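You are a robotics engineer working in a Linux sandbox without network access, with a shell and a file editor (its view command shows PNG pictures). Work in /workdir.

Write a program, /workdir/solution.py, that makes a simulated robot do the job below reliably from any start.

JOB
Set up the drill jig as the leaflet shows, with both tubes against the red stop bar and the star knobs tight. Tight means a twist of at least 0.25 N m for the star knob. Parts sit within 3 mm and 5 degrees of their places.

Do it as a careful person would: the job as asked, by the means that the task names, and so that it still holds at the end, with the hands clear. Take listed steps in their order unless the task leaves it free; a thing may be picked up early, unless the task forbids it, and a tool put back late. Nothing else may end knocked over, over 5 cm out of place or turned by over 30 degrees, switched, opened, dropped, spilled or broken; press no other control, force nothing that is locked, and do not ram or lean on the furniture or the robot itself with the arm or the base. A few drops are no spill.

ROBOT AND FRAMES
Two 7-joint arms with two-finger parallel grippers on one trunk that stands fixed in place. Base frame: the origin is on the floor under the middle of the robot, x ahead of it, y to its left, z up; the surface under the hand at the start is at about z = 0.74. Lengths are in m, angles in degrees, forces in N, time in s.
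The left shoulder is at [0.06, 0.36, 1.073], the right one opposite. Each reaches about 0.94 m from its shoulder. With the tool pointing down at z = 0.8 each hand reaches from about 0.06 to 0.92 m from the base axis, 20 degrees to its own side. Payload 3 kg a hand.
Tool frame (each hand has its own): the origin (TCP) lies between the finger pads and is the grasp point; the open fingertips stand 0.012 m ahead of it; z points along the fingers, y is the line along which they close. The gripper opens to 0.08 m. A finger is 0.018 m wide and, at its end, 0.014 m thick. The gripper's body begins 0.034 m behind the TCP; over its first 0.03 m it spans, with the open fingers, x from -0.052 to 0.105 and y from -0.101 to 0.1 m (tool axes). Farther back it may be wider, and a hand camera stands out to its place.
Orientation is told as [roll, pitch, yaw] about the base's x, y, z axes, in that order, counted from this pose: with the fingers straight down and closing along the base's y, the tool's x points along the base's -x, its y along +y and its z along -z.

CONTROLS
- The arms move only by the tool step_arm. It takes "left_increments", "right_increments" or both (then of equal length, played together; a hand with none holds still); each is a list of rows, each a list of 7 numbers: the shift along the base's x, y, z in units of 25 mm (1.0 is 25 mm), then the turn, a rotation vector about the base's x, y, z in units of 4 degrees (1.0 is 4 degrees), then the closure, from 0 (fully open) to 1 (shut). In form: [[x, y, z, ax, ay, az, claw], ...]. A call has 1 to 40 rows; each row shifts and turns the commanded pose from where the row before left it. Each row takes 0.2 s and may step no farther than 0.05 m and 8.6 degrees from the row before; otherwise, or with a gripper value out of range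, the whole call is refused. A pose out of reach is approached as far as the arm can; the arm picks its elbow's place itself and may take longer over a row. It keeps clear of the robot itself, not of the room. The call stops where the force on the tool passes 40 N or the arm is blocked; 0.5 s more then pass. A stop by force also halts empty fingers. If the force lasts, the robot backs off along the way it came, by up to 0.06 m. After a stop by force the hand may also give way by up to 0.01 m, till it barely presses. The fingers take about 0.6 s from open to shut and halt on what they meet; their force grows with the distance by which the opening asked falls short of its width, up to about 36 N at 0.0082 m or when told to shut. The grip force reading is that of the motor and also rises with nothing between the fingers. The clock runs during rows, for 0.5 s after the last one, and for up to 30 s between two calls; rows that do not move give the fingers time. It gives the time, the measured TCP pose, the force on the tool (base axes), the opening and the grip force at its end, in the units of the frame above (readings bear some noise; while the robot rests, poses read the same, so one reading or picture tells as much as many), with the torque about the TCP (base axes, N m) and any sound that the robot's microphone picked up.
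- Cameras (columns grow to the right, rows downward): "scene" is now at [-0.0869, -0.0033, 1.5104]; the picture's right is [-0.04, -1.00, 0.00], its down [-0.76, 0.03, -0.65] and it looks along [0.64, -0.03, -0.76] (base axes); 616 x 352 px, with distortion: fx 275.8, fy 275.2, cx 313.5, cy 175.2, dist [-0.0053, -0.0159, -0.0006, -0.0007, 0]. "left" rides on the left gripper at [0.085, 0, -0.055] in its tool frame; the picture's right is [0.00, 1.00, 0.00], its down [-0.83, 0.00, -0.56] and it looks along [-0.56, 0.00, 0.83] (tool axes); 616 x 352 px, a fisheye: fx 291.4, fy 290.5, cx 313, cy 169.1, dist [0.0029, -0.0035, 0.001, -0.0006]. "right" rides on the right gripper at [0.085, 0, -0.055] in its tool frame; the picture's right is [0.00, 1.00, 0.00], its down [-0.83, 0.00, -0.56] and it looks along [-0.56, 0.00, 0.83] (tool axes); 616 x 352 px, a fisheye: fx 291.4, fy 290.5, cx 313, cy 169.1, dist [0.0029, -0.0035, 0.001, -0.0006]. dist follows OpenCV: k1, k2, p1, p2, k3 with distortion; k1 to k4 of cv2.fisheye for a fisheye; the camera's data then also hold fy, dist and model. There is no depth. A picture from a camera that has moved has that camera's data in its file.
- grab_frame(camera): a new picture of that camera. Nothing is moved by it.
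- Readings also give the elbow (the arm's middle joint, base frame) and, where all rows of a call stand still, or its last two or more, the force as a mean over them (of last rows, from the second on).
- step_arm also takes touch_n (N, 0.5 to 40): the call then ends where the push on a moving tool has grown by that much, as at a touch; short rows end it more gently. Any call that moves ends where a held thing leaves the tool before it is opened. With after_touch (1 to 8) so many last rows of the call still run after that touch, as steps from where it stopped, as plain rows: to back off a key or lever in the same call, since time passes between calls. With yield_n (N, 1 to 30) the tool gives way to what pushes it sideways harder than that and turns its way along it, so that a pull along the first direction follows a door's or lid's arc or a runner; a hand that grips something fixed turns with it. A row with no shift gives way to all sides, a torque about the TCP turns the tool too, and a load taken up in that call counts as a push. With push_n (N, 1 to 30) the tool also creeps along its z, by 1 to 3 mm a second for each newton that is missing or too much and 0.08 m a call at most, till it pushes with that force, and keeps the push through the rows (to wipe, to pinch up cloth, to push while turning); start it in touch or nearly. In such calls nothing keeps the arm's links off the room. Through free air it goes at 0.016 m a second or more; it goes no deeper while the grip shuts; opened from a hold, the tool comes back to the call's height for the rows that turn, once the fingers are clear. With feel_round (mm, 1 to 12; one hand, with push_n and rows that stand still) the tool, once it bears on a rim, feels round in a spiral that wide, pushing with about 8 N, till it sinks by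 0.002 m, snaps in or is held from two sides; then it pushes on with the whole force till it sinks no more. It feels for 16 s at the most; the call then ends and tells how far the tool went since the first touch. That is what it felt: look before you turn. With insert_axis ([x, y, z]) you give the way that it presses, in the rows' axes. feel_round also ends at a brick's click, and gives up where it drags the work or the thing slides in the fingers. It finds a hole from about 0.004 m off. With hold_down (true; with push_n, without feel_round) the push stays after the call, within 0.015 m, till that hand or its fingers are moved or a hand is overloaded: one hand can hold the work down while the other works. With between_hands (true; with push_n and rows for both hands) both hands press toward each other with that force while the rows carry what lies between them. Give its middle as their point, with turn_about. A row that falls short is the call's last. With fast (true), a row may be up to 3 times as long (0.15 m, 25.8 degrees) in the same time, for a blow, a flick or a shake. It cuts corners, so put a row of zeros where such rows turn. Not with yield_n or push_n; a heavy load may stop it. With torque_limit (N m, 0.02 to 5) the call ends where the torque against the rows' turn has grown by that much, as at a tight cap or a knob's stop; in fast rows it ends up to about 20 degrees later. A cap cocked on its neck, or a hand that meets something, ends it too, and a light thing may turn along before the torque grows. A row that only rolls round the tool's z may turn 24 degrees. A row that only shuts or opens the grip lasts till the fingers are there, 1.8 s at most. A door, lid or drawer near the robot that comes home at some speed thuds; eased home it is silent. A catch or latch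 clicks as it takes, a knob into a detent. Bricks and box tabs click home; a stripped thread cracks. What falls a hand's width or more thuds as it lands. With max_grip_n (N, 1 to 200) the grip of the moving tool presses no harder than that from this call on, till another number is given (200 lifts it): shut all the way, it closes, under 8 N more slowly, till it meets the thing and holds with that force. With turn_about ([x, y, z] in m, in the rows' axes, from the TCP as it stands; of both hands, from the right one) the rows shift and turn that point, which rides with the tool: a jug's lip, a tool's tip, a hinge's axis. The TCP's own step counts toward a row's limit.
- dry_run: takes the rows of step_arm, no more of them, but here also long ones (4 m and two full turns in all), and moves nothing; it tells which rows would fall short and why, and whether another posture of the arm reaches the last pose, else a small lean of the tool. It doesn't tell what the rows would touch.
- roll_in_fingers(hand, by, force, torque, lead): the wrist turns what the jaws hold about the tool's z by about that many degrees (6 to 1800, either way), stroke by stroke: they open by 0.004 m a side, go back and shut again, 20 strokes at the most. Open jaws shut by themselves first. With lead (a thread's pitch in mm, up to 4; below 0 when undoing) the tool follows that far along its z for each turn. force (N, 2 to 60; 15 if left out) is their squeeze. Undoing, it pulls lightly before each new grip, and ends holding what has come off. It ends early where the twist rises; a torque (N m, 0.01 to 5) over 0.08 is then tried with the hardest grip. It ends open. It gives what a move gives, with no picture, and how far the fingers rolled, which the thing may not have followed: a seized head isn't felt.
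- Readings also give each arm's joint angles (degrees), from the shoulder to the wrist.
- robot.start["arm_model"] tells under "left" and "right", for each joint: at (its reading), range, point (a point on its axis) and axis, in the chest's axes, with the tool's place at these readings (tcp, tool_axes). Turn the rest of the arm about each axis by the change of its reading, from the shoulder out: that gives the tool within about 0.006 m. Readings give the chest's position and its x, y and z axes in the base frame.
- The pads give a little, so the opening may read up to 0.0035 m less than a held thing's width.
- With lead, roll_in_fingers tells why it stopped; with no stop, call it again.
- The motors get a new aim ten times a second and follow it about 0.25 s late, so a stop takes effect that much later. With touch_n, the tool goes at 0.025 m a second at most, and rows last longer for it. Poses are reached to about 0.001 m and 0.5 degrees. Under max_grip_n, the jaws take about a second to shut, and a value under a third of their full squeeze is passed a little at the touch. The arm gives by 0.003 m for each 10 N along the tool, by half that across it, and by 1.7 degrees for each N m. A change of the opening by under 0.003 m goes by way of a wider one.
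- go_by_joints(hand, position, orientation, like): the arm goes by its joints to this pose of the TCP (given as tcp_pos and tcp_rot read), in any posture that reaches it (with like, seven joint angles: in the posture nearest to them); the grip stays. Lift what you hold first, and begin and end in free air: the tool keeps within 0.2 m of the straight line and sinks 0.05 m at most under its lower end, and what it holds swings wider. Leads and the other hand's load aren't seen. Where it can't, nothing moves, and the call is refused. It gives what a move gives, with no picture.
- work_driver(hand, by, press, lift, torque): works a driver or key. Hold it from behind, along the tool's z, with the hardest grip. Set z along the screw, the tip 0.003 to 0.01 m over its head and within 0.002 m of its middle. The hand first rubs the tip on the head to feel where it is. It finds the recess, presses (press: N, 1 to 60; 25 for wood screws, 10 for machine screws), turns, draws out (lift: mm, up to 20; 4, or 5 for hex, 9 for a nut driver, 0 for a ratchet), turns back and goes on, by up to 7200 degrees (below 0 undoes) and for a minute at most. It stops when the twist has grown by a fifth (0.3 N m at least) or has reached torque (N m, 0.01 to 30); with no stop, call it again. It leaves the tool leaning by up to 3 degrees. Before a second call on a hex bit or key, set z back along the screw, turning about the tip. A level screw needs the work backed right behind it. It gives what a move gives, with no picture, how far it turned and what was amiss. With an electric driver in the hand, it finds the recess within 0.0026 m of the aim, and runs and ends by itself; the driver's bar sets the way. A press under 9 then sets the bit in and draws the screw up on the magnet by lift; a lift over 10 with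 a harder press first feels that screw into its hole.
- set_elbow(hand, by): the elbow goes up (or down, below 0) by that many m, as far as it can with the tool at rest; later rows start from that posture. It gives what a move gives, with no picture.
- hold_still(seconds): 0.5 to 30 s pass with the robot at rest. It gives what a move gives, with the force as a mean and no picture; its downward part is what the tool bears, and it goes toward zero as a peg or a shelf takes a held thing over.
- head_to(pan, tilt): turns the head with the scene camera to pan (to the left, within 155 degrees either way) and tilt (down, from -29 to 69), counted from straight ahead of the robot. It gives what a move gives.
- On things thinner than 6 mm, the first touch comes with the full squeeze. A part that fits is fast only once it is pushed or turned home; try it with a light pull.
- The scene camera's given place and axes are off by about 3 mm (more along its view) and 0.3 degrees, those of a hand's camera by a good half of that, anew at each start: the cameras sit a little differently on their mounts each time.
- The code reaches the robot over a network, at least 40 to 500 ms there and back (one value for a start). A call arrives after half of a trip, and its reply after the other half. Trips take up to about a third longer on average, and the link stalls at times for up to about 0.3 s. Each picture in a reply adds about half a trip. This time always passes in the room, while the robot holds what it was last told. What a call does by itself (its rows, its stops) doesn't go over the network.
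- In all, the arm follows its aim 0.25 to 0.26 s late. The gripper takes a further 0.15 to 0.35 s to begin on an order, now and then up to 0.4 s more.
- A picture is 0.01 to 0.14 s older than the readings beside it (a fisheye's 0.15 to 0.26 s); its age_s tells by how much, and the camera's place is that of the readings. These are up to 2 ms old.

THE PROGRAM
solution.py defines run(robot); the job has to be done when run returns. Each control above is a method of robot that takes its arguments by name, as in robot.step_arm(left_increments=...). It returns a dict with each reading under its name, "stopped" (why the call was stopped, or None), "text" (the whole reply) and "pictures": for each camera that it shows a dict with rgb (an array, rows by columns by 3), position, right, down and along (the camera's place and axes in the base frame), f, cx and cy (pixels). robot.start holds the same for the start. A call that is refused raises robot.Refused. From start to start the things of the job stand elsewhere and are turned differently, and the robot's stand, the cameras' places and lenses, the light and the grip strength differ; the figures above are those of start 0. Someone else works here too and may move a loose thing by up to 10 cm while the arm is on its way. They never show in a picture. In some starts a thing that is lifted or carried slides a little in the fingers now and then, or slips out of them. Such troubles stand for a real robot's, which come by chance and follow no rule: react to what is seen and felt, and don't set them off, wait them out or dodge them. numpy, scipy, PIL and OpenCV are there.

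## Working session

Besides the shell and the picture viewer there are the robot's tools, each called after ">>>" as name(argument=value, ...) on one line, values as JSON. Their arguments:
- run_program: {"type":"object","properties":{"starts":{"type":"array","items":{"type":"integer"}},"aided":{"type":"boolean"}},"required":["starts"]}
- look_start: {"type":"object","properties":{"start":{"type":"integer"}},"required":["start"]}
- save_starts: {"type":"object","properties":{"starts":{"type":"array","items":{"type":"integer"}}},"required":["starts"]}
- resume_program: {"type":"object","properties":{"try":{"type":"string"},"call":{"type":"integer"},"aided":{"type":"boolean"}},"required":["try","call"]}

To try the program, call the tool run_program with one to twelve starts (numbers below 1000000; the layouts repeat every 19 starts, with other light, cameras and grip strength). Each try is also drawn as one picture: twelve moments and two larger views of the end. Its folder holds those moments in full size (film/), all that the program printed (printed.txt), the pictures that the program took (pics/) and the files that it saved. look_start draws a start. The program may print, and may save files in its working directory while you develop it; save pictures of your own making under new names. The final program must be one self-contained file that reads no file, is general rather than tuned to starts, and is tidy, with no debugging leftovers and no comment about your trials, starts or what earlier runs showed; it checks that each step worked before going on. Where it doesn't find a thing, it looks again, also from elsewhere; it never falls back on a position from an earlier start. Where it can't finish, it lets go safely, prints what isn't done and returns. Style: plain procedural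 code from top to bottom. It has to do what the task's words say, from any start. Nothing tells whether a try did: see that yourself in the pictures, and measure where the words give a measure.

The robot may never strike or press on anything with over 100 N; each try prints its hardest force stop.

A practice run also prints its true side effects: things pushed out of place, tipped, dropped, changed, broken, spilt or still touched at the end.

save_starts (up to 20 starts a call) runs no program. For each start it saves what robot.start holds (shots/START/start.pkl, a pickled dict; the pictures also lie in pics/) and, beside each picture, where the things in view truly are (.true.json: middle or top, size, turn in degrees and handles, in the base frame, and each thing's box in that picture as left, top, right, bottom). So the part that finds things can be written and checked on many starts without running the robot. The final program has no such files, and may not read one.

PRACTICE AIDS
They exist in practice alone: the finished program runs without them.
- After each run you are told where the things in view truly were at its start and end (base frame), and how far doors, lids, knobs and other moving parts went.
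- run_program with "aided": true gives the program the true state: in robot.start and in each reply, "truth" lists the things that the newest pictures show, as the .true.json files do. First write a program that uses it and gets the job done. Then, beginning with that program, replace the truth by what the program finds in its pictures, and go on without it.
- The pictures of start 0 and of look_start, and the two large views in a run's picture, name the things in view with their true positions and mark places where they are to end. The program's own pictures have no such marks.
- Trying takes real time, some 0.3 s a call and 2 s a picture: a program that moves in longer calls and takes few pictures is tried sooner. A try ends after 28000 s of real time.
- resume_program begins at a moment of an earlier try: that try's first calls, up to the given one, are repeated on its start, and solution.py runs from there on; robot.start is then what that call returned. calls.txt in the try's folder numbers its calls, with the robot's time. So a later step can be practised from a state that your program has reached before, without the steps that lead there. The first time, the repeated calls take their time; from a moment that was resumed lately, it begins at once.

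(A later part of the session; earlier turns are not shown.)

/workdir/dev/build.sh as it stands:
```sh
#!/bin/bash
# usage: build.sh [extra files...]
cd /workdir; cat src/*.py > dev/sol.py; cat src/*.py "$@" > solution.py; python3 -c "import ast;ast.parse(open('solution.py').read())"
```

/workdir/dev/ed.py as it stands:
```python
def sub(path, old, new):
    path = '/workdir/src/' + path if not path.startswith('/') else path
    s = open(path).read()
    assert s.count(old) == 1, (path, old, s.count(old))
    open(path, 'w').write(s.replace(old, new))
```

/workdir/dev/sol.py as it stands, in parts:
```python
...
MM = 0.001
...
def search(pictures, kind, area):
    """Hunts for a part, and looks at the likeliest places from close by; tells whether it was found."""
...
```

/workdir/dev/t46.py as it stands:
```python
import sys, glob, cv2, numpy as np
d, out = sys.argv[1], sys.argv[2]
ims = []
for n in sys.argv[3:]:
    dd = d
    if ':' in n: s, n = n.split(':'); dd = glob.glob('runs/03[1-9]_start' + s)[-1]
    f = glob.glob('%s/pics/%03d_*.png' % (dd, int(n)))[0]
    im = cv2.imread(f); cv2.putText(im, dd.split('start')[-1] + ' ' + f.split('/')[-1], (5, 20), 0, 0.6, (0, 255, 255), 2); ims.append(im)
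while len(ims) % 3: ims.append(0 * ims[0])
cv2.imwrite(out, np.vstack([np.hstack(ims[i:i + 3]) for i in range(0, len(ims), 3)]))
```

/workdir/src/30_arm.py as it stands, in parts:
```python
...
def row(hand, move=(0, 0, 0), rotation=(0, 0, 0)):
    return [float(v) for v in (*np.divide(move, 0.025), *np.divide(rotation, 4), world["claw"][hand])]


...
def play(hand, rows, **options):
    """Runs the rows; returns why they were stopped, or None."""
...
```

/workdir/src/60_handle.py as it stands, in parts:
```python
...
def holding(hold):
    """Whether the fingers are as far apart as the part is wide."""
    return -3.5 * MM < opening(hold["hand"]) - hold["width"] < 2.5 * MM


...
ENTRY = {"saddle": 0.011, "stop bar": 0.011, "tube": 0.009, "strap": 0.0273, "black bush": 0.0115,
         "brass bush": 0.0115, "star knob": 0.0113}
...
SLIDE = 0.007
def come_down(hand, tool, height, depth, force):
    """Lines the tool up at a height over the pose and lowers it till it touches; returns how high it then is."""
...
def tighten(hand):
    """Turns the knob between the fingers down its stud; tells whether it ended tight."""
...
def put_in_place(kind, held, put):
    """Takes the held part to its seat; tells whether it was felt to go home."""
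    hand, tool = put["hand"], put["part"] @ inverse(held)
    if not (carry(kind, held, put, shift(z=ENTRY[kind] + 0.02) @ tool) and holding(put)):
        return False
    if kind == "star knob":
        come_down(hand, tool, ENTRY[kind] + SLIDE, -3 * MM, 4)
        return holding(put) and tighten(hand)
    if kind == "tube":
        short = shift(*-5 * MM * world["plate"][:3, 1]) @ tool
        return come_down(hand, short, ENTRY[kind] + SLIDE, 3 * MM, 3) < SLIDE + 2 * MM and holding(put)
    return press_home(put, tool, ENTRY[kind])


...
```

View /workdir/my/f216.png

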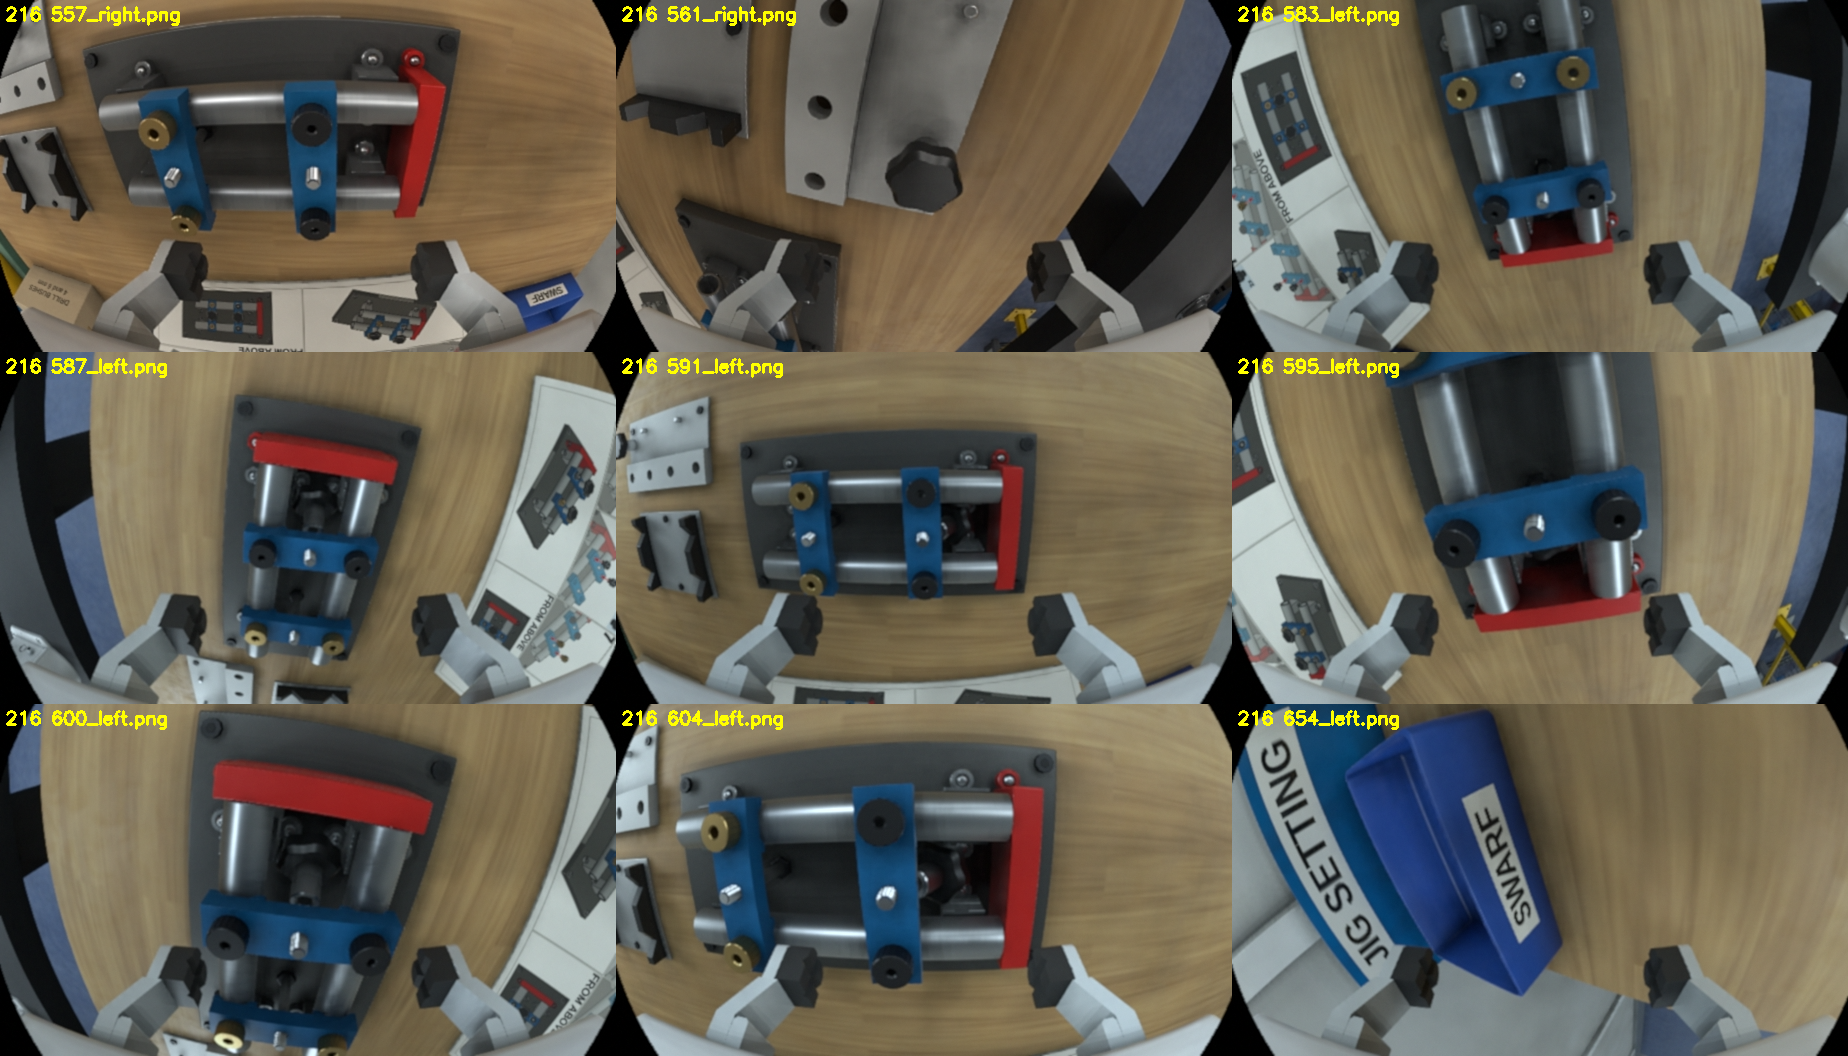

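```bash
cd /workdir; cat > solution.py <<'E'
import numpy as np
def show(r, name):
    print(name, {k: v for k, v in r.items() if (k.startswith("right") and "joint" not in k and "elbow" not in k) or not k.startswith(("left", "right", "chest", "head", "pictures", "text", "truth", "arm_model"))})
    for t in r.get("truth") or []:
        if "knob" in t["name"] or "strap" in t["name"]: print("   ", {k: v for k, v in t.items() if k in ("name", "centre", "yaw", "tilt")})
def run(robot):
    show(robot.start, "start")
    show(robot.grab_frame(camera="right"), "pic")
    show(robot.roll_in_fingers(hand="right", by=1800, lead=1.25, torque=0.45, force=20), "roll")
    show(robot.grab_frame(camera="right"), "pic")
E
grep -n "def come_down" -A8 src/60_handle.py >/dev/null
```

```text
(no output)
```

>>> resume_program(try="032_start216", call=521, aided=true)

```text
start 216: the program ran to its end; ended at 1039 s after 3 calls; force stops 0; side effects: none; picture: runs/033_start216/film.png
truly, at the start (base frame, m): tube saddle middle [0.429, 0.266, 0.755], turned -30.0 degrees; tube saddle middle [0.695, 0.113, 0.755], turned -156.0 degrees; tube saddle middle [0.576, 0.339, 0.755], turned 24.0 degrees; tube saddle middle [0.462, 0.431, 0.755], turned -47.0 degrees; stop bar middle [0.657, 0.295, 0.762], turned 170.0 degrees; undrilled tube middle [0.59, -0.25, 0.77], turned -90.0 degrees; undrilled tube middle [0.744, -0.278, 0.755], turned -13.0 degrees; clamp strap middle [0.479, 0.537, 0.748], turned -48.0 degrees; drill bush middle [0.367, -0.156, 0.751], turned 78.0 degrees; drill bush middle [0.434, 0.015, 0.751], turned 21.0 degrees; clamp strap middle [0.399, 0.1, 0.748], turned -125.0 degrees; drill bush middle [0.435, -0.053, 0.751], turned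 -30.0 degrees; drill bush middle [0.51, -0.395, 0.751], turned 110.0 degrees; star knob middle [0.449, -0.2, 0.763], turned -90.0 degrees; star knob middle [0.463, -0.316, 0.763], turned -58.0 degrees; leaflet middle [0.881, 0.086, 0.873], turned -86.0 degrees
truly, at the end (base frame, m): tube saddle middle [0.604, -0.029, 0.771], turned -90.0 degrees; tube saddle middle [0.604, 0.131, 0.771], turned -90.0 degrees; tube saddle middle [0.536, 0.131, 0.771], turned -90.0 degrees; tube saddle middle [0.536, -0.029, 0.771], turned -90.0 degrees; stop bar middle [0.57, 0.159, 0.779], turned 90.0 degrees; undrilled tube middle [0.536, 0.051, 0.791], turned -90.0 degrees; undrilled tube middle [0.604, 0.051, 0.79], turned 90.0 degrees; clamp strap middle [0.571, 0.008, 0.807], turned 90.0 degrees; drill bush middle [0.604, 0.093, 0.815], turned 6.0 degrees; drill bush middle [0.536, 0.091, 0.815], turned 21.0 degrees; clamp strap middle [0.57, 0.092, 0.807], turned 92.0 degrees; drill bush middle [0.604, 0.008, 0.815], turned 142.0 degrees; drill bush middle [0.537, 0.009, 0.815], turned -26.0 degrees; star knob middle [0.597, 0.145, 0.821], turned -153.0 degrees; star knob middle [0.463, -0.316, 0.763], turned -58.0 degrees; leaflet middle [0.881, 0.086, 0.873], turned -86.0 degrees
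start {'stopped': "stopped in row 4 (right hand): the force on the tool changed by as much as was asked; the commanded pose now lies on the row's line, as far along as the tool got", 't': 1015.2, 'right_tcp_pos': [0.57, 0.0925, 0.8587], 'right_tcp_rot': [-0.1, -0.2, 45.3], 'right_wrist_force': [-1.7, -2.0, -3.0], 'right_ft_torque': [0.07, -0.05, -0.01], 'right_opening': 0.0349, 'right_finger_force': 34.4, 'stopped in row 4 (right hand)': "the force on the tool changed by as much as was asked; the commanded pose now lies on the row's line, as far along as the tool got"}
    {'name': 'clamp strap', 'centre': [0.571, 0.008, 0.807], 'yaw': 90.0, 'tilt': 0}
    {'name': 'clamp strap', 'centre': [0.57, 0.092, 0.807], 'yaw': 92.0, 'tilt': 0}
    {'name': 'star knob', 'centre': [0.57, 0.092, 0.841], 'yaw': -150.0, 'tilt': 0}
    {'name': 'star knob', 'centre': [0.463, -0.316, 0.763], 'yaw': -58.0, 'tilt': 0}
pic {'stopped': None, 'taken': ''}
    {'name': 'clamp strap', 'centre': [0.571, 0.008, 0.807], 'yaw': 90.0, 'tilt': 0}
    {'name': 'clamp strap', 'centre': [0.57, 0.092, 0.807], 'yaw': 92.0, 'tilt': 0}
    {'name': 'star knob', 'centre': [0.57, 0.092, 0.841], 'yaw': -150.0, 'tilt': 0}
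    {'name': 'star knob', 'centre': [0.463, -0.316, 0.763], 'yaw': -58.0, 'tilt': 0}
roll {'stopped': 'the grip shut on nothing', 't': 1038.7, 'right_tcp_pos': [0.5729, 0.0955, 0.8604], 'right_tcp_rot': [-0.1, 0.3, 95.0], 'right_wrist_force': [-1.4, 1.3, -0.2], 'right_mean force': [0.01, 0.2, 0.05], 'right_ft_torque': [-0.02, -0.03, 0.04], 'right_opening': 0.0, 'right_finger_force': 2.8, 'fingers rolled': 130.0, 'strokes': 2}
    {'name': 'clamp strap', 'centre': [0.571, 0.008, 0.807], 'yaw': 90.0, 'tilt': 0}
    {'name': 'clamp strap', 'centre': [0.57, 0.092, 0.807], 'yaw': 92.0, 'tilt': 0}
    {'name': 'star knob', 'centre': [0.597, 0.145, 0.821], 'yaw': -153.0, 'tilt': 175}
    {'name': 'star knob', 'centre': [0.463, -0.316, 0.763], 'yaw': -58.0, 'tilt': 0}
pic {'stopped': None, 'taken': ''}
    {'name': 'clamp strap', 'centre': [0.571, 0.008, 0.807], 'yaw': 90.0, 'tilt': 0}
    {'name': 'clamp strap', 'centre': [0.57, 0.092, 0.807], 'yaw': 92.0, 'tilt': 0}
    {'name': 'star knob', 'centre': [0.597, 0.145, 0.821], 'yaw': -153.0, 'tilt': 175}
    {'name': 'star knob', 'centre': [0.463, -0.316, 0.763], 'yaw': -58.0, 'tilt': 0}
```

```bash
cd /workdir; cp /tmp/solution_final_v1.py dev/final_v1.py; cat > dev/probe_head.py <<'E'
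import numpy as np
def show(r, name):
    k = [t for t in r.get("truth") or [] if "knob" in t["name"] and t["centre"][0] > 0.5]
    print(name, r.get("t"), r.get("right_tcp_pos"), r.get("right_tcp_rot"), "F", r.get("right_wrist_force"), "T", r.get("right_ft_torque"), r.get("right_opening"), r.get("right_finger_force"),
          r.get("fingers rolled"), r.get("strokes"), r.get("heard", ""), str(r.get("stopped"))[:60], [(t["centre"], t["yaw"], t["tilt"]) for t in k])
E
cat dev/probe_head.py > solution.py; cat >> solution.py <<'E'
def run(robot):
    show(robot.start, "start")
    show(robot.hold_still(seconds=1), "still")
    for i in range(7):
        show(robot.step_arm(right_increments=[[0, 0, 0, 0, 0, -2.5, 1]] * 2), "turn")
    show(robot.step_arm(right_increments=[[0, 0, 0, 0, 0, 0, 1 - 0.043 / 0.08]] * 5), "open")
    show(robot.grab_frame(camera="right"), "pic")
    for i in range(3):
        show(robot.step_arm(right_increments=[[0, 0, 0, 0, 0, 5, 1 - 0.043 / 0.08]] * 2), "back")
E
```

```text
(no output)
```

>>> resume_program(try="032_start216", call=521, aided=true)

```text
start 216: the program ran to its end; ended at 1032 s after 13 calls; force stops 0; side effects: none; picture: runs/034_start216/film.png
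truly, at the start (base frame, m): tube saddle middle [0.429, 0.266, 0.755], turned -30.0 degrees; tube saddle middle [0.695, 0.113, 0.755], turned -156.0 degrees; tube saddle middle [0.576, 0.339, 0.755], turned 24.0 degrees; tube saddle middle [0.462, 0.431, 0.755], turned -47.0 degrees; stop bar middle [0.657, 0.295, 0.762], turned 170.0 degrees; undrilled tube middle [0.59, -0.25, 0.77], turned -90.0 degrees; undrilled tube middle [0.744, -0.278, 0.755], turned -13.0 degrees; clamp strap middle [0.479, 0.537, 0.748], turned -48.0 degrees; drill bush middle [0.367, -0.156, 0.751], turned 78.0 degrees; drill bush middle [0.434, 0.015, 0.751], turned 21.0 degrees; clamp strap middle [0.399, 0.1, 0.748], turned -125.0 degrees; drill bush middle [0.435, -0.053, 0.751], turned -30.0 degrees; drill bush middle [0.51, -0.395, 0.751], turned 110.0 degrees; star knob middle [0.449, -0.2, 0.763], turned -90.0 degrees; star knob middle [0.463, -0.316, 0.763], turned -58.0 degrees; leaflet middle [0.881, 0.086, 0.873], turned -86.0 degrees
truly, at the end (base frame, m): tube saddle middle [0.604, -0.029, 0.771], turned -90.0 degrees; tube saddle middle [0.604, 0.131, 0.771], turned -90.0 degrees; tube saddle middle [0.536, 0.131, 0.771], turned -90.0 degrees; tube saddle middle [0.536, -0.029, 0.771], turned -90.0 degrees; stop bar middle [0.57, 0.159, 0.779], turned 90.0 degrees; undrilled tube middle [0.536, 0.051, 0.791], turned -90.0 degrees; undrilled tube middle [0.604, 0.051, 0.79], turned 90.0 degrees; clamp strap middle [0.571, 0.008, 0.807], turned 90.0 degrees; drill bush middle [0.604, 0.093, 0.815], turned 6.0 degrees; drill bush middle [0.536, 0.091, 0.815], turned 21.0 degrees; clamp strap middle [0.57, 0.092, 0.807], turned 92.0 degrees; drill bush middle [0.604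, 0.008, 0.815], turned 142.0 degrees; drill bush middle [0.537, 0.009, 0.815], turned -26.0 degrees; star knob middle [0.57, 0.092, 0.841], turned 70.0 degrees; star knob middle [0.463, -0.316, 0.763], turned -58.0 degrees; leaflet middle [0.881, 0.086, 0.873], turned -86.0 degrees
start 1015.2 [0.57, 0.0925, 0.8587] [-0.1, -0.2, 45.3] F [-1.7, -2.0, -3.0] T [0.07, -0.05, -0.01] 0.0349 34.4 None None  stopped in row 4 (right hand): the force on the tool changed [([0.57, 0.092, 0.841], -150.0, 0)]
still 1017.0 [0.5705, 0.0926, 0.8607] [-0.1, -0.2, 45.2] F [0.0, 0.4, -0.2] T [0.0, -0.01, -0.02] 0.0349 33.2 None None  None [([0.57, 0.093, 0.843], -150.0, 0)]
turn 1018.2 [0.5703, 0.0925, 0.8604] [-0.1, -0.2, 25.4] F [-0.6, 0.9, -0.4] T [0.0, 0.01, 0.0] 0.0349 34.0 None None  None [([0.57, 0.093, 0.843], -169.0, 0)]
turn 1019.4 [0.5701, 0.0923, 0.8588] [-0.2, -0.1, 5.3] F [-0.8, -3.0, -2.4] T [0.0, -0.02, 0.02] 0.0349 33.8 None None  None [([0.57, 0.092, 0.841], 170.0, 0)]
turn 1020.5 [0.5701, 0.0922, 0.8588] [-0.2, -0.1, -14.8] F [-1.6, -3.6, -1.0] T [0.14, -0.1, 0.0] 0.0349 33.6 None None  None [([0.57, 0.092, 0.841], 150.0, 0)]
turn 1021.7 [0.5701, 0.0922, 0.8587] [-0.3, -0.1, -34.8] F [-6.0, -9.1, 2.7] T [0.12, -0.08, -0.03] 0.0349 33.5 None None  None [([0.57, 0.092, 0.841], 130.0, 0)]
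turn 1022.8 [0.5701, 0.0921, 0.8586] [-0.3, -0.2, -54.7] F [-2.2, -6.9, -0.6] T [0.22, -0.19, 0.0] 0.0349 34.2 None None  None [([0.57, 0.092, 0.841], 110.0, 0)]
turn 1024.0 [0.57, 0.0921, 0.8585] [-0.3, -0.3, -74.7] F [-2.9, -4.8, -2.1] T [0.08, 0.03, -0.03] 0.0349 34.4 None None  None [([0.57, 0.092, 0.841], 90.0, 0)]
turn 1025.2 [0.5699, 0.092, 0.8585] [-0.3, -0.4, -94.8] F [-3.6, -6.4, -0.6] T [0.04, 0.21, -0.02] 0.0349 34.2 None None  None [([0.57, 0.092, 0.841], 70.0, 0)]
open 1027.8 [0.5699, 0.092, 0.8584] [-0.3, -0.3, -94.8] F [0.3, -0.3, 0.1] T [-0.02, 0.03, -0.01] 0.0427 0.0 None None  None [([0.57, 0.092, 0.841], 70.0, 0)]
pic None None None F None T None None None None None  None [([0.57, 0.092, 0.841], 70.0, 0)]
back 1029.3 [0.5704, 0.0933, 0.86] [-0.1, 0.0, -54.4] F [-0.1, 0.0, 0.5] T [0.04, -0.02, -0.01] 0.0427 0.1 None None  None [([0.57, 0.092, 0.841], 70.0, 0)]
back 1030.6 [0.5703, 0.0937, 0.8605] [-0.1, -0.1, -14.5] F [-0.4, -0.5, -0.6] T [0.03, -0.02, 0.05] 0.0427 0.0 None None  None [([0.57, 0.092, 0.841], 70.0, 0)]
back 1031.7 [0.5702, 0.0935, 0.8604] [0.1, -0.2, 25.8] F [0.8, -1.2, 0.2] T [-0.02, -0.01, -0.02] 0.0427 0.0 None None  None [([0.57, 0.092, 0.841], 70.0, 0)]
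```

```bash
cd /workdir; cat dev/probe_head.py > solution.py; cat >> solution.py <<'E'
def run(robot):
    P = dict(push_n=5, insert_axis=[0, 0, -1])
    show(robot.hold_still(seconds=1), "still")
    show(robot.step_arm(right_increments=[[0, 0, 0, 0, 0, 0, 1]] * 3, **P), "push")
    show(robot.hold_still(seconds=1), "still")
    show(robot.step_arm(right_increments=[[0, 0, 0.02, 0, 0, 0, 1]] * 10, touch_n=5), "pull")
    show(robot.hold_still(seconds=1), "still")
    show(robot.step_arm(right_increments=[[0, 0, 0, 0, 0, 0, 1]] * 3 + [[0, 0, 0, 0, 0, -2, 1]] * 3, **P), "push turn")
    show(robot.hold_still(seconds=1), "still")
    show(robot.step_arm(right_increments=[[0, 0, 0.02, 0, 0, 0, 1]] * 10, touch_n=5), "pull")
    show(robot.hold_still(seconds=1), "still")
    show(robot.step_arm(right_increments=[[0, 0, 0, 0, 0, 0, 1]] * 3 + [[0, 0, 0, 0, 0, -2, 1]] * 6, **P), "push turn")
    show(robot.hold_still(seconds=1), "still")
    show(robot.step_arm(right_increments=[[0, 0, 0.02, 0, 0, 0, 1]] * 10, touch_n=5), "pull")
    show(robot.hold_still(seconds=1), "still")
    show(robot.step_arm(right_increments=[[0, 0, 0, 0, 0, 0, 1]] * 3 + [[0, 0, 0, 0, 0, -2, 1]] * 8, **P), "push turn")
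    show(robot.hold_still(seconds=1), "still")
    show(robot.step_arm(right_increments=[[0, 0, 0.02, 0, 0, 0, 1]] * 10, touch_n=5), "pull")
    show(robot.hold_still(seconds=1), "still")
E
```

```text
(no output)
```

>>> resume_program(try="032_start216", call=521, aided=true)

```text
start 216: the program ran to its end; ended at 1046 s after 17 calls; force stops 0; side effects: jig knob is still touched; picture: runs/035_start216/film.png
truly, at the start (base frame, m): tube saddle middle [0.429, 0.266, 0.755], turned -30.0 degrees; tube saddle middle [0.695, 0.113, 0.755], turned -156.0 degrees; tube saddle middle [0.576, 0.339, 0.755], turned 24.0 degrees; tube saddle middle [0.462, 0.431, 0.755], turned -47.0 degrees; stop bar middle [0.657, 0.295, 0.762], turned 170.0 degrees; undrilled tube middle [0.59, -0.25, 0.77], turned -90.0 degrees; undrilled tube middle [0.744, -0.278, 0.755], turned -13.0 degrees; clamp strap middle [0.479, 0.537, 0.748], turned -48.0 degrees; drill bush middle [0.367, -0.156, 0.751], turned 78.0 degrees; drill bush middle [0.434, 0.015, 0.751], turned 21.0 degrees; clamp strap middle [0.399, 0.1, 0.748], turned -125.0 degrees; drill bush middle [0.435, -0.053, 0.751], turned -30.0 degrees; drill bush middle [0.51, -0.395, 0.751], turned 110.0 degrees; star knob middle [0.449, -0.2, 0.763], turned -90.0 degrees; star knob middle [0.463, -0.316, 0.763], turned -58.0 degrees; leaflet middle [0.881, 0.086, 0.873], turned -86.0 degrees
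truly, at the end (base frame, m): tube saddle middle [0.604, -0.029, 0.771], turned -90.0 degrees; tube saddle middle [0.604, 0.131, 0.771], turned -90.0 degrees; tube saddle middle [0.536, 0.131, 0.771], turned -90.0 degrees; tube saddle middle [0.536, -0.029, 0.771], turned -90.0 degrees; stop bar middle [0.57, 0.159, 0.779], turned 90.0 degrees; undrilled tube middle [0.536, 0.051, 0.791], turned -90.0 degrees; undrilled tube middle [0.604, 0.051, 0.79], turned 90.0 degrees; clamp strap middle [0.571, 0.008, 0.807], turned 90.0 degrees; drill bush middle [0.604, 0.093, 0.815], turned 6.0 degrees; drill bush middle [0.536, 0.091, 0.815], turned 21.0 degrees; clamp strap middle [0.57, 0.092, 0.807], turned 92.0 degrees; drill bush middle [0.604, 0.008, 0.815], turned 142.0 degrees; drill bush middle [0.537, 0.009, 0.815], turned -26.0 degrees; star knob middle [0.57, 0.092, 0.841], turned 74.0 degrees; star knob middle [0.463, -0.316, 0.763], turned -58.0 degrees; leaflet middle [0.881, 0.086, 0.873], turned -86.0 degrees
.0, 0)]
pull 1022.3 [0.5701, 0.0931, 0.8588] [-0.2, -0.2, 45.3] F [0.3, -0.4, -0.1] T [0.0, 0.0, -0.01] 0.0349 33.6 None None  stopped in row 8 (right hand): the force on the tool changed [([0.57, 0.093, 0.841], -150.0, 0)]
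still 1024.1 [0.5704, 0.0931, 0.8588] [-0.2, 0.0, 45.2] F [-3.3, -3.7, 0.9] T [-0.13, 0.08, 0.01] 0.0349 33.8 None None  None [([0.57, 0.093, 0.841], -150.0, 0)]
push turn 1026.0 [0.5702, 0.0926, 0.8586] [-0.1, 0.0, 21.2] F [-4.1, -5.3, 2.8] T [-0.08, 0.02, -0.01] 0.0349 34.2 None None  None [([0.57, 0.092, 0.841], -174.0, 0)]
still 1027.8 [0.5702, 0.0926, 0.8586] [-0.2, 0.1, 21.2] F [-6.4, -5.6, 5.1] T [-0.08, 0.13, 0.0] 0.0349 34.2 None None  None [([0.57, 0.092, 0.841], -174.0, 0)]
pull 1028.7 [0.5702, 0.0926, 0.8586] [-0.1, 0.1, 21.2] F [-0.1, -1.0, -0.7] T [-0.01, 0.05, 0.0] 0.0349 33.9 None None  stopped in row 1 (right hand): the force on the tool changed [([0.57, 0.092, 0.841], -174.0, 0)]
still 1030.4 [0.5702, 0.0926, 0.8586] [-0.1, 0.1, 21.2] F [0.2, -0.5, 0.1] T [-0.02, 0.04, -0.02] 0.0349 33.6 None None  None [([0.57, 0.092, 0.841], -174.0, 0)]
push turn 1033.0 [0.5703, 0.092, 0.8584] [-0.2, -0.1, -26.7] F [-0.7, -1.0, 3.2] T [0.02, -0.01, -0.03] 0.0349 33.6 None None  None [([0.57, 0.092, 0.841], 139.0, 0)]
still 1034.7 [0.5703, 0.092, 0.8584] [-0.2, -0.1, -26.7] F [-1.5, -1.3, 5.5] T [-0.03, 0.01, -0.02] 0.0349 33.6 None None  None [([0.57, 0.092, 0.841], 139.0, 0)]
pull 1036.5 [0.5703, 0.092, 0.8584] [-0.1, -0.1, -26.7] F [0.6, -0.4, 0.5] T [-0.04, -0.03, -0.02] 0.0349 34.4 None None  stopped in row 5 (right hand): the force on the tool changed [([0.57, 0.092, 0.841], 139.0, 0)]
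still 1038.2 [0.5703, 0.092, 0.8584] [-0.2, -0.1, -26.7] F [-2.1, -3.7, 1.4] T [0.0, -0.05, 0.01] 0.0349 34.4 None None  None [([0.57, 0.092, 0.841], 139.0, 0)]
push turn 1041.2 [0.57, 0.0918, 0.8581] [-0.2, -0.2, -90.7] F [-1.8, -5.2, 2.1] T [-0.01, -0.03, 0.0] 0.0349 34.4 None None  None [([0.57, 0.092, 0.841], 74.0, 0)]
still 1043.0 [0.57, 0.0918, 0.8581] [-0.2, -0.2, -90.8] F [-2.6, -3.8, 1.4] T [-0.1, 0.05, -0.03] 0.0349 33.7 None None  None [([0.57, 0.092, 0.841], 74.0, 0)]
pull 1044.2 [0.57, 0.0918, 0.8581] [-0.2, -0.2, -90.8] F [-2.4, -3.9, 1.6] T [-0.07, 0.0, 0.03] 0.0349 34.1 None None  stopped in row 2 (right hand): the force on the tool changed [([0.57, 0.092, 0.841], 74.0, 0)]
still 1045.9 [0.57, 0.0918, 0.8581] [-0.2, -0.2, -90.8] F [-3.3, -3.2, 1.5] T [-0.03, 0.03, 0.02] 0.0349 34.1 None None  None [([0.57, 0.092, 0.841], 74.0, 0)]
```

```bash
cd /workdir; head -5 runs/035_start216/printed.txt | cut -c1-220; grep -h -B1 "roll_in_fingers.*fingers rolled': 9[0-9][0-9]" runs/02[678]_*/log.txt | grep "touch_n': 4" | cut -c1-140 | awk '{print $5,$6,$7,$8,$9,$10,$11,$12,$13,$14}' | head -50; grep -h "roll_in_fingers.*STOP" runs/0[0-2]*/log.txt | sed 's/.*STOP//' | cut -c1-45 | sort | uniq -c
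```

```text
still 1017.0 [0.5705, 0.0926, 0.8607] [-0.1, -0.2, 45.2] F [0.0, 0.4, -0.2] T [0.0, -0.01, -0.02] 0.0349 33.2 None None  None [([0.57, 0.093, 0.843], -150.0, 0)]
push 1018.3 [0.5703, 0.0929, 0.8587] [-0.1, -0.3, 45.2] F [-1.8, -1.7, 5.8] T [0.0, 0.05, 0.02] 0.0349 33.5 None None  None [([0.57, 0.092, 0.841], -150.0, 0)]
still 1020.0 [0.5703, 0.0929, 0.8587] [-0.1, -0.3, 45.2] F [-2.2, -1.6, 5.2] T [-0.03, 0.03, -0.02] 0.0349 34.1 None None  None [([0.57, 0.093, 0.841], -150.0, 0)]
pull 1022.3 [0.5701, 0.0931, 0.8588] [-0.2, -0.2, 45.3] F [0.3, -0.4, -0.1] T [0.0, 0.0, -0.01] 0.0349 33.6 None None  stopped in row 8 (right hand): the force on the tool changed [([0.57, 0.093, 0.841], -150.0, 0)]
still 1024.1 [0.5704, 0.0931, 0.8588] [-0.2, 0.0, 45.2] F [-3.3, -3.7, 0.9] T [-0.13, 0.08, 0.01] 0.0349 33.8 None None  None [([0.57, 0.093, 0.841], -150.0, 0)]
4} RP[-0.2, -41.9, 101.3][0, 0, -45] F[0.6, -0.6, 0.5] op34.8
4} LP[0.5, -42.3, 103.2][0, 0, 150] F[0.5, -0.4, -0.4] op35.2
4} RP[-0.1, 42.1, 101.4][0, 0, -45] F[0.4, -0.1, 0.4] op36.1
4} RP[-0.1, -41.6, 101.6][0, 0, -60] F[0.9, 0.1, -0.7] op35.2
4} RP[-0.5, -41.7, 102.5][0, 0, -45] F[-0.6, -0.7, -1.0] op35.2
4} RP[-0.4, 42.1, 101.5][0, 0, -45] F[-0.2, 0.8, 0.0] op35.9
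4} RP[-0.1, -41.5, 102.1][0, 0, -60] F[0.6, 0.3, 0.5] op36.2
      4  it turns too hard, or the strokes slip, at a
      1  the grip shut on nothing {'fingers rolled': 
    148  the twist at the wrist rose to the torque as
```

```bash
cd /workdir; grep -B4 -A1 "grip shut on nothing" runs/0[0-2]*/log.txt | cut -c1-220;  cat dev/probe_head.py > solution.py; cat >> solution.py <<'E'
def run(robot):
    P = dict(push_n=5, insert_axis=[0, 0, -1])
    show(robot.step_arm(right_increments=[[0, 0, 0, 0, 0, 0, 1]] * 3, **P), "push")
    show(robot.step_arm(right_increments=[[0, 0, 0, 0, 0, 0, 1 - 0.043 / 0.08]] * 5), "open")
    show(robot.hold_still(seconds=3), "still")
    show(robot.step_arm(right_increments=[[0, 0, 0, 0, 0, 0, 1]] * 5), "shut")
    show(robot.step_arm(right_increments=[[0, 0, 0.02, 0, 0, 0, 1]] * 16, touch_n=8), "pull")
    show(robot.hold_still(seconds=1), "still")
    show(robot.step_arm(right_increments=[[0, 0, 0, 0, 0, 0, 1]] * 6, **P), "push")
    show(robot.roll_in_fingers(hand="right", by=1800, lead=1.25, torque=0.45, force=20), "roll")
E
```

```text
runs/024_start71/log.txt-   [583 1024s] TRUE in hand star knob [-1.6 -0.1  0.8] tilt 0 yaw -106.0 op36.1
runs/024_start71/log.txt-   [585 1032s] carry  -> True 
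runs/024_start71/log.txt-   [586 1032s] TRUE in hand star knob [-1.5  0.2  1.1] tilt 1 yaw 105.0 op36.1
runs/024_start71/log.txt-   [591 1037s] step_arm {'touch_n': 4} LP[1.5, 43.8, 103.2][0, 0, -105] F[2.1, 1.8, -4.2] op36.1 g30 STOP stopped in row 3 (left hand): touch 
runs/024_start71/log.txt:   [592 1062s] roll_in_fingers  LP[-2.5, 39.1, 116.5][0, 0, -65] F[0.4, 0.9, 1.2] op0.0 g3 STOP the grip shut on nothing {'fingers rolled': 140.0, 'strokes': 2}
runs/024_start71/log.txt-  [592 1062s] put_in_place  -> False 
```

>>> resume_program(try="032_start216", call=521, aided=true)

```text
start 216: the program ran to its end; ended at 1097 s after 8 calls; force stops 0; side effects: none; picture: runs/036_start216/film.png
truly, at the start (base frame, m): tube saddle middle [0.429, 0.266, 0.755], turned -30.0 degrees; tube saddle middle [0.695, 0.113, 0.755], turned -156.0 degrees; tube saddle middle [0.576, 0.339, 0.755], turned 24.0 degrees; tube saddle middle [0.462, 0.431, 0.755], turned -47.0 degrees; stop bar middle [0.657, 0.295, 0.762], turned 170.0 degrees; undrilled tube middle [0.59, -0.25, 0.77], turned -90.0 degrees; undrilled tube middle [0.744, -0.278, 0.755], turned -13.0 degrees; clamp strap middle [0.479, 0.537, 0.748], turned -48.0 degrees; drill bush middle [0.367, -0.156, 0.751], turned 78.0 degrees; drill bush middle [0.434, 0.015, 0.751], turned 21.0 degrees; clamp strap middle [0.399, 0.1, 0.748], turned -125.0 degrees; drill bush middle [0.435, -0.053, 0.751], turned -30.0 degrees; drill bush middle [0.51, -0.395, 0.751], turned 110.0 degrees; star knob middle [0.449, -0.2, 0.763], turned -90.0 degrees; star knob middle [0.463, -0.316, 0.763], turned -58.0 degrees; leaflet middle [0.881, 0.086, 0.873], turned -86.0 degrees
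truly, at the end (base frame, m): tube saddle middle [0.604, -0.029, 0.771], turned -90.0 degrees; tube saddle middle [0.604, 0.131, 0.771], turned -90.0 degrees; tube saddle middle [0.536, 0.131, 0.771], turned -90.0 degrees; tube saddle middle [0.536, -0.029, 0.771], turned -90.0 degrees; stop bar middle [0.57, 0.159, 0.779], turned 90.0 degrees; undrilled tube middle [0.536, 0.051, 0.791], turned -90.0 degrees; undrilled tube middle [0.604, 0.051, 0.79], turned 90.0 degrees; clamp strap middle [0.571, 0.008, 0.807], turned 90.0 degrees; drill bush middle [0.604, 0.093, 0.815], turned 6.0 degrees; drill bush middle [0.536, 0.091, 0.815], turned 21.0 degrees; clamp strap middle [0.57, 0.092, 0.807], turned 92.0 degrees; drill bush middle [0.604, 0.008, 0.815], turned 142.0 degrees; drill bush middle [0.537, 0.009, 0.815], turned -26.0 degrees; star knob middle [0.57, 0.092, 0.837], turned -101.0 degrees; star knob middle [0.463, -0.316, 0.763], turned -58.0 degrees; leaflet middle [0.881, 0.086, 0.873], turned -86.0 degrees
push 1016.6 [0.57, 0.0925, 0.8587] [-0.1, -0.2, 45.3] F [-3.0, -4.2, 5.8] T [-0.07, 0.1, 0.03] 0.0349 34.0 None None  None [([0.57, 0.092, 0.841], -150.0, 0)]
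open 1019.2 [0.57, 0.0925, 0.8587] [-0.1, -0.2, 45.3] F [0.4, 0.2, 0.3] T [0.01, 0.0, 0.01] 0.0429 0.1 None None  None [([0.57, 0.092, 0.841], -150.0, 0)]
still 1023.0 [0.57, 0.0925, 0.8587] [-0.1, -0.2, 45.3] F [0.0, -0.2, -0.6] T [0.0, -0.01, -0.02] 0.0429 0.0 None None  None [([0.57, 0.092, 0.841], -150.0, 0)]
shut 1025.1 [0.57, 0.0925, 0.8587] [-0.1, -0.2, 45.3] F [0.5, -0.1, 0.6] T [-0.01, -0.01, -0.03] 0.0352 34.4 None None  None [([0.57, 0.092, 0.841], -150.0, 0)]
pull 1026.4 [0.57, 0.0925, 0.8587] [-0.1, -0.2, 45.3] F [0.5, -1.0, -0.1] T [-0.04, 0.0, 0.0] 0.0352 34.0 None None  stopped in row 3 (right hand): the force on the tool changed [([0.57, 0.092, 0.841], -150.0, 0)]
still 1028.2 [0.5701, 0.0925, 0.8587] [-0.1, -0.2, 45.3] F [-3.3, -1.7, 0.1] T [0.0, 0.02, 0.0] 0.0352 34.1 None None  None [([0.57, 0.092, 0.841], -150.0, 0)]
push 1030.1 [0.5701, 0.0925, 0.8587] [-0.1, -0.2, 45.3] F [-3.6, -2.6, 4.1] T [-0.05, 0.0, 0.02] 0.0352 33.9 None None  None [([0.57, 0.092, 0.841], -150.0, 0)]
roll 1097.3 [0.57, 0.0917, 0.855] [0.2, 0.0, -85.7] F [0.3, 0.0, -0.2] T [0.01, -0.01, -0.02] 0.054 0.1 1030.0 7  None [([0.57, 0.092, 0.837], -101.0, 0)]
```

```bash
cd /workdir; python3 - <<'E'
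import glob, re, numpy as np
rows = []
for f in sorted(glob.glob('runs/02[0-9]_*/log.txt')):
    L = open(f).read().split('\n')
    for a, b in zip(L, L[1:]):
        if "touch_n': 4}" in a and 'roll_in_fingers' in b:
            m = re.search(r'P\[(.*?)\]\[.*?\] F\[(.*?)\]', a); p = eval(m[1]); F = eval(m[2])
            rows.append((p[2], F[2], np.hypot(p[0], abs(p[1]) - 42), 'STOP' in a, 'nothing' in b))
r = np.array(rows, float); print(len(r)); print(np.sort(r[:, 0]).round(1)); print(np.sort(r[:, 1]).round(1)[:14]); print(np.sort(r[:,2]).round(1)[-8:], r[:, 3].mean()); print(r[r[:, 4] > 0])
E
```

```text
65
[101.  101.3 101.3 101.3 101.3 101.4 101.4 101.5 101.5 101.6 101.6 101.6
 101.6 101.6 101.7 101.7 101.8 101.8 101.9 101.9 102.  102.  102.1 102.1
 102.1 102.1 102.1 102.1 102.2 102.2 102.2 102.3 102.3 102.3 102.3 102.3
 102.3 102.4 102.5 102.5 102.5 102.5 102.5 102.5 102.5 102.5 102.6 102.6
 102.7 102.7 102.8 102.8 102.8 102.8 102.8 102.8 102.8 102.9 102.9 103.
 103.1 103.2 103.2 103.7 104.1]
[-4.4 -4.2 -3.1 -1.5 -1.  -1.  -0.9 -0.7 -0.7 -0.7 -0.6 -0.6 -0.5 -0.5]
[0.9 0.9 0.9 1.  1.1 1.6 1.7 2.3] 1.0
[[103.2        -4.2         2.3430749   1.          1.       ]]
```

```bash
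cd /workdir/dev; python3 - <<'E'
from ed import sub
sub('60_handle.py', '''        come_down(hand, tool, ENTRY[kind] + SLIDE, -3 * MM, 4)
        return holding(put) and tighten(hand)
''', '''        come_down(hand, tool, ENTRY[kind] + SLIDE, -3 * MM, 4)
        if holding(put):
            # The knob has to bear on its stud, or it topples when the fingers open between the strokes.
            play(hand, [row(hand)] * 4, push_n=6, insert_axis=[0, 0, -1])
        return holding(put) and tighten(hand)
''')
E
cd ..; dev/build.sh; grep -c roll_in runs/032_*/calls.txt | tr '\n' ' '; python3 dev/t46.py x my/ev1.png 213:741 213:768 213:784 213:875 213:893 213:918 213:949 213:961 213:974 218:651 218:678 218:691 218:787 218:801 218:826
```

```text
runs/032_start210/calls.txt:8 runs/032_start211/calls.txt:8 runs/032_start212/calls.txt:8 runs/032_start213/calls.txt:8 runs/032_start214/calls.txt:8 runs/032_start215/calls.txt:8 runs/032_start216/calls.txt:1 runs/032_start217/calls.txt:8 runs/032_start218/calls.txt:9 runs/032_start219/calls.txt:8 runs/032_start220/calls.txt:8 runs/032_start221/calls.txt:8 
```

View /workdir/my/ev1.png

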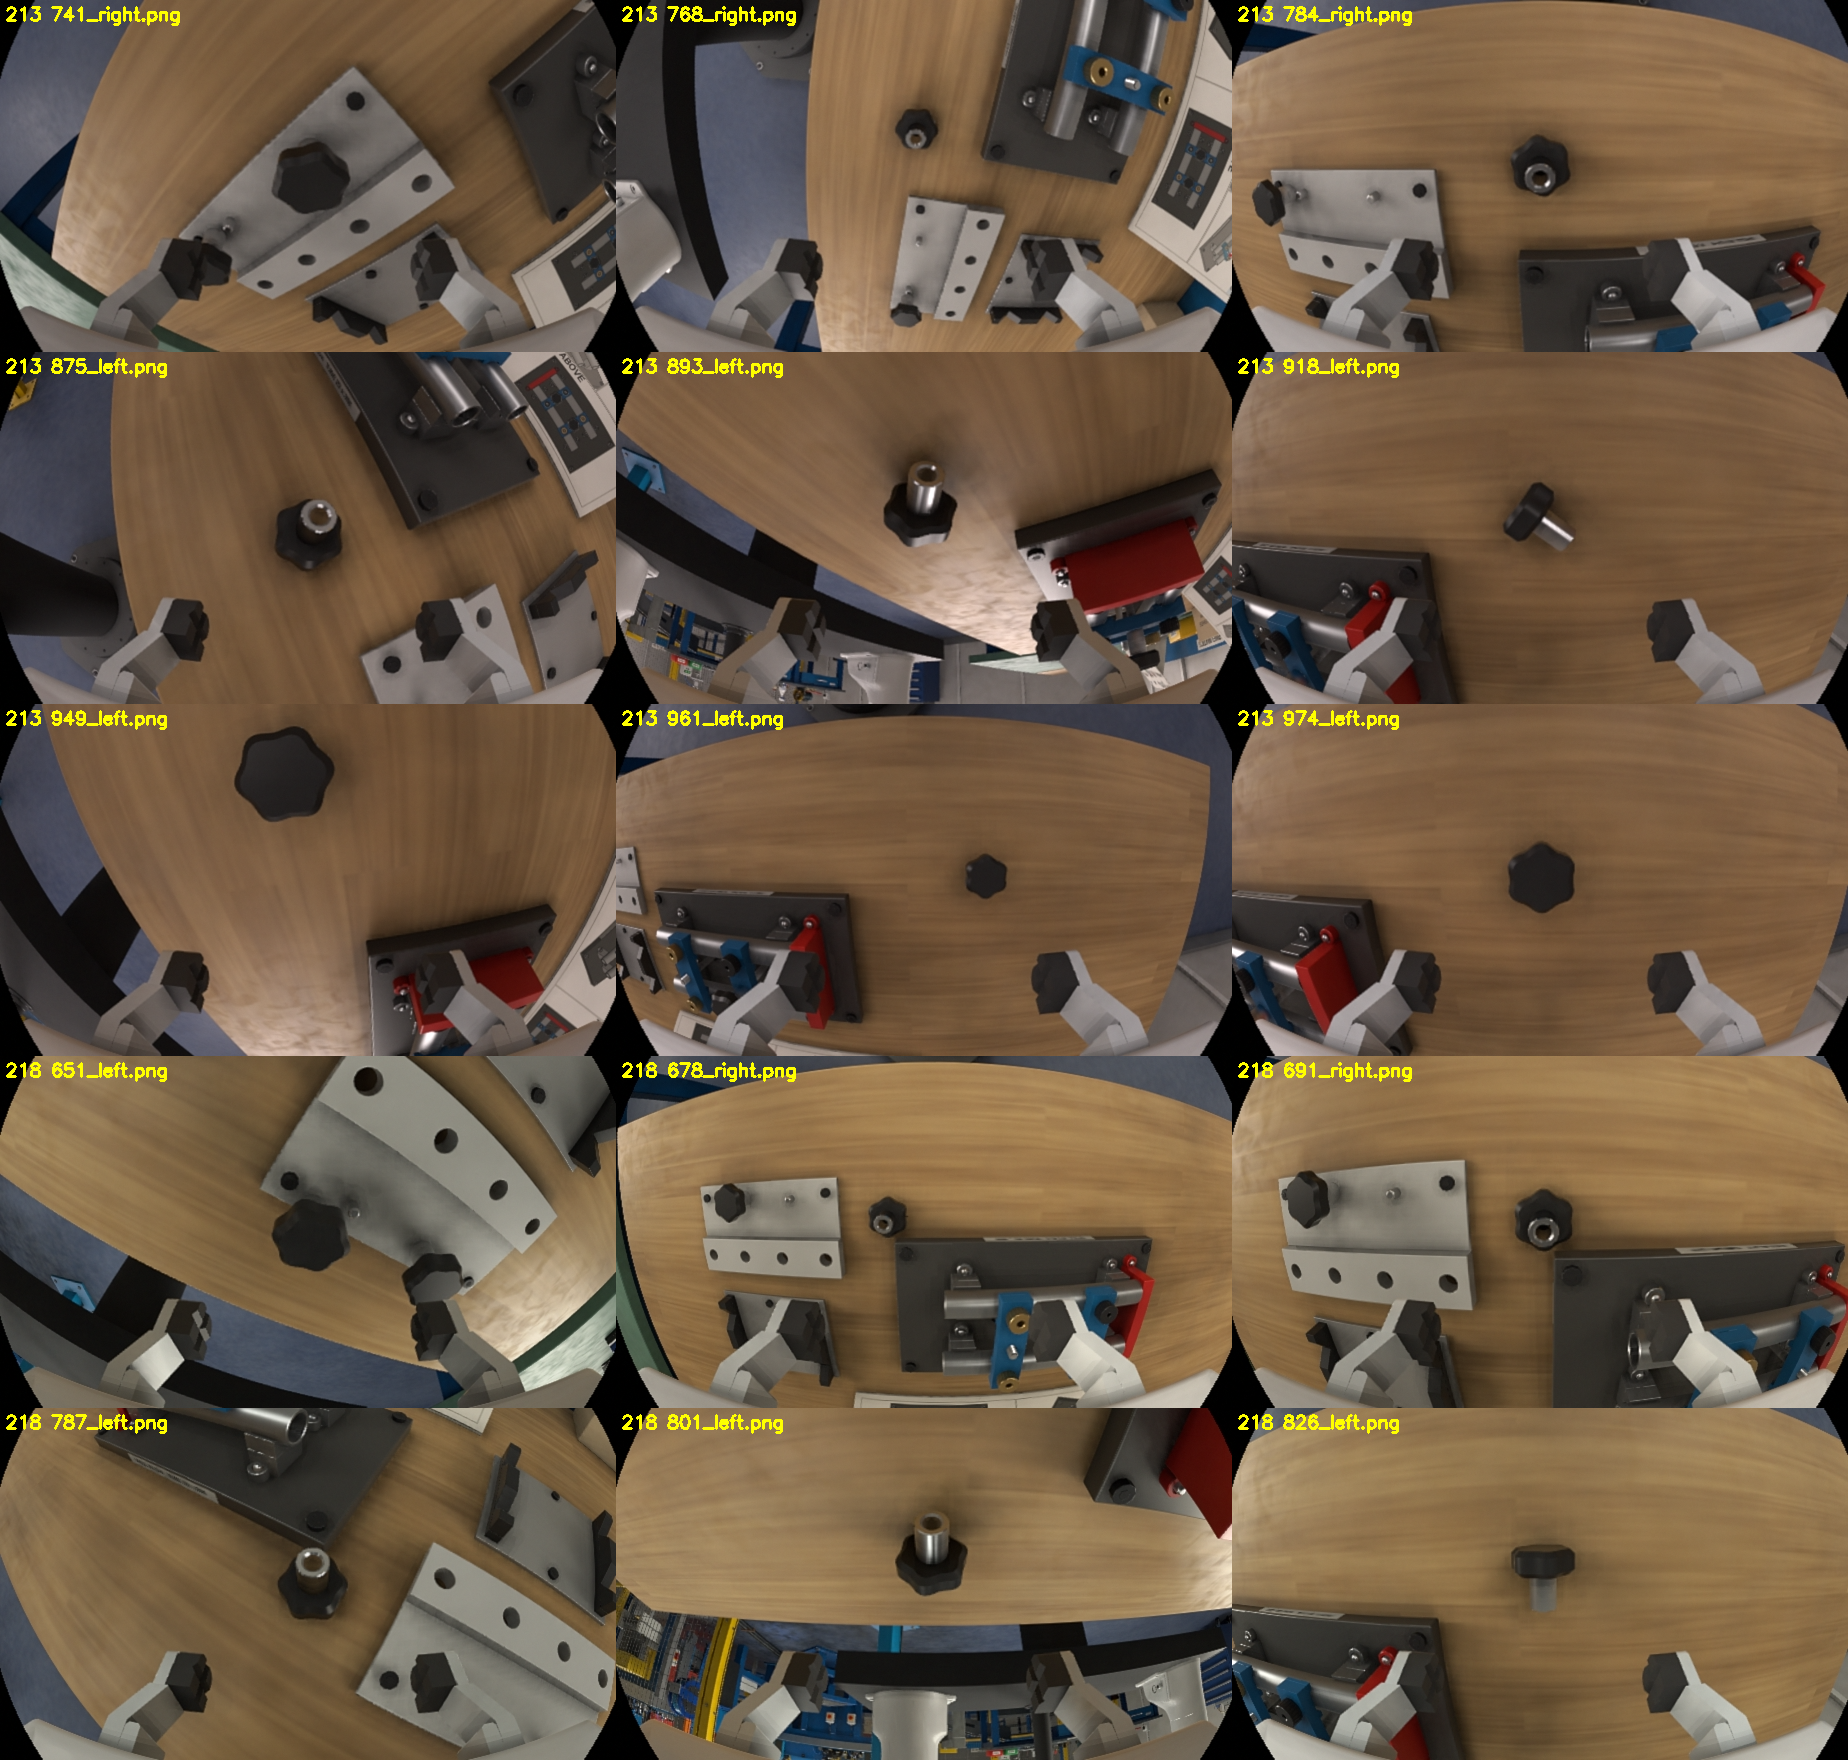

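```bash
cd /workdir; python3 dev/t46.py x my/ev2.png 220:281 220:307 220:327 220:339 220:356 220:374 220:423 220:442 220:460 214:278 214:308 214:325 214:356 214:372 214:401
```

```text
(no output)
```

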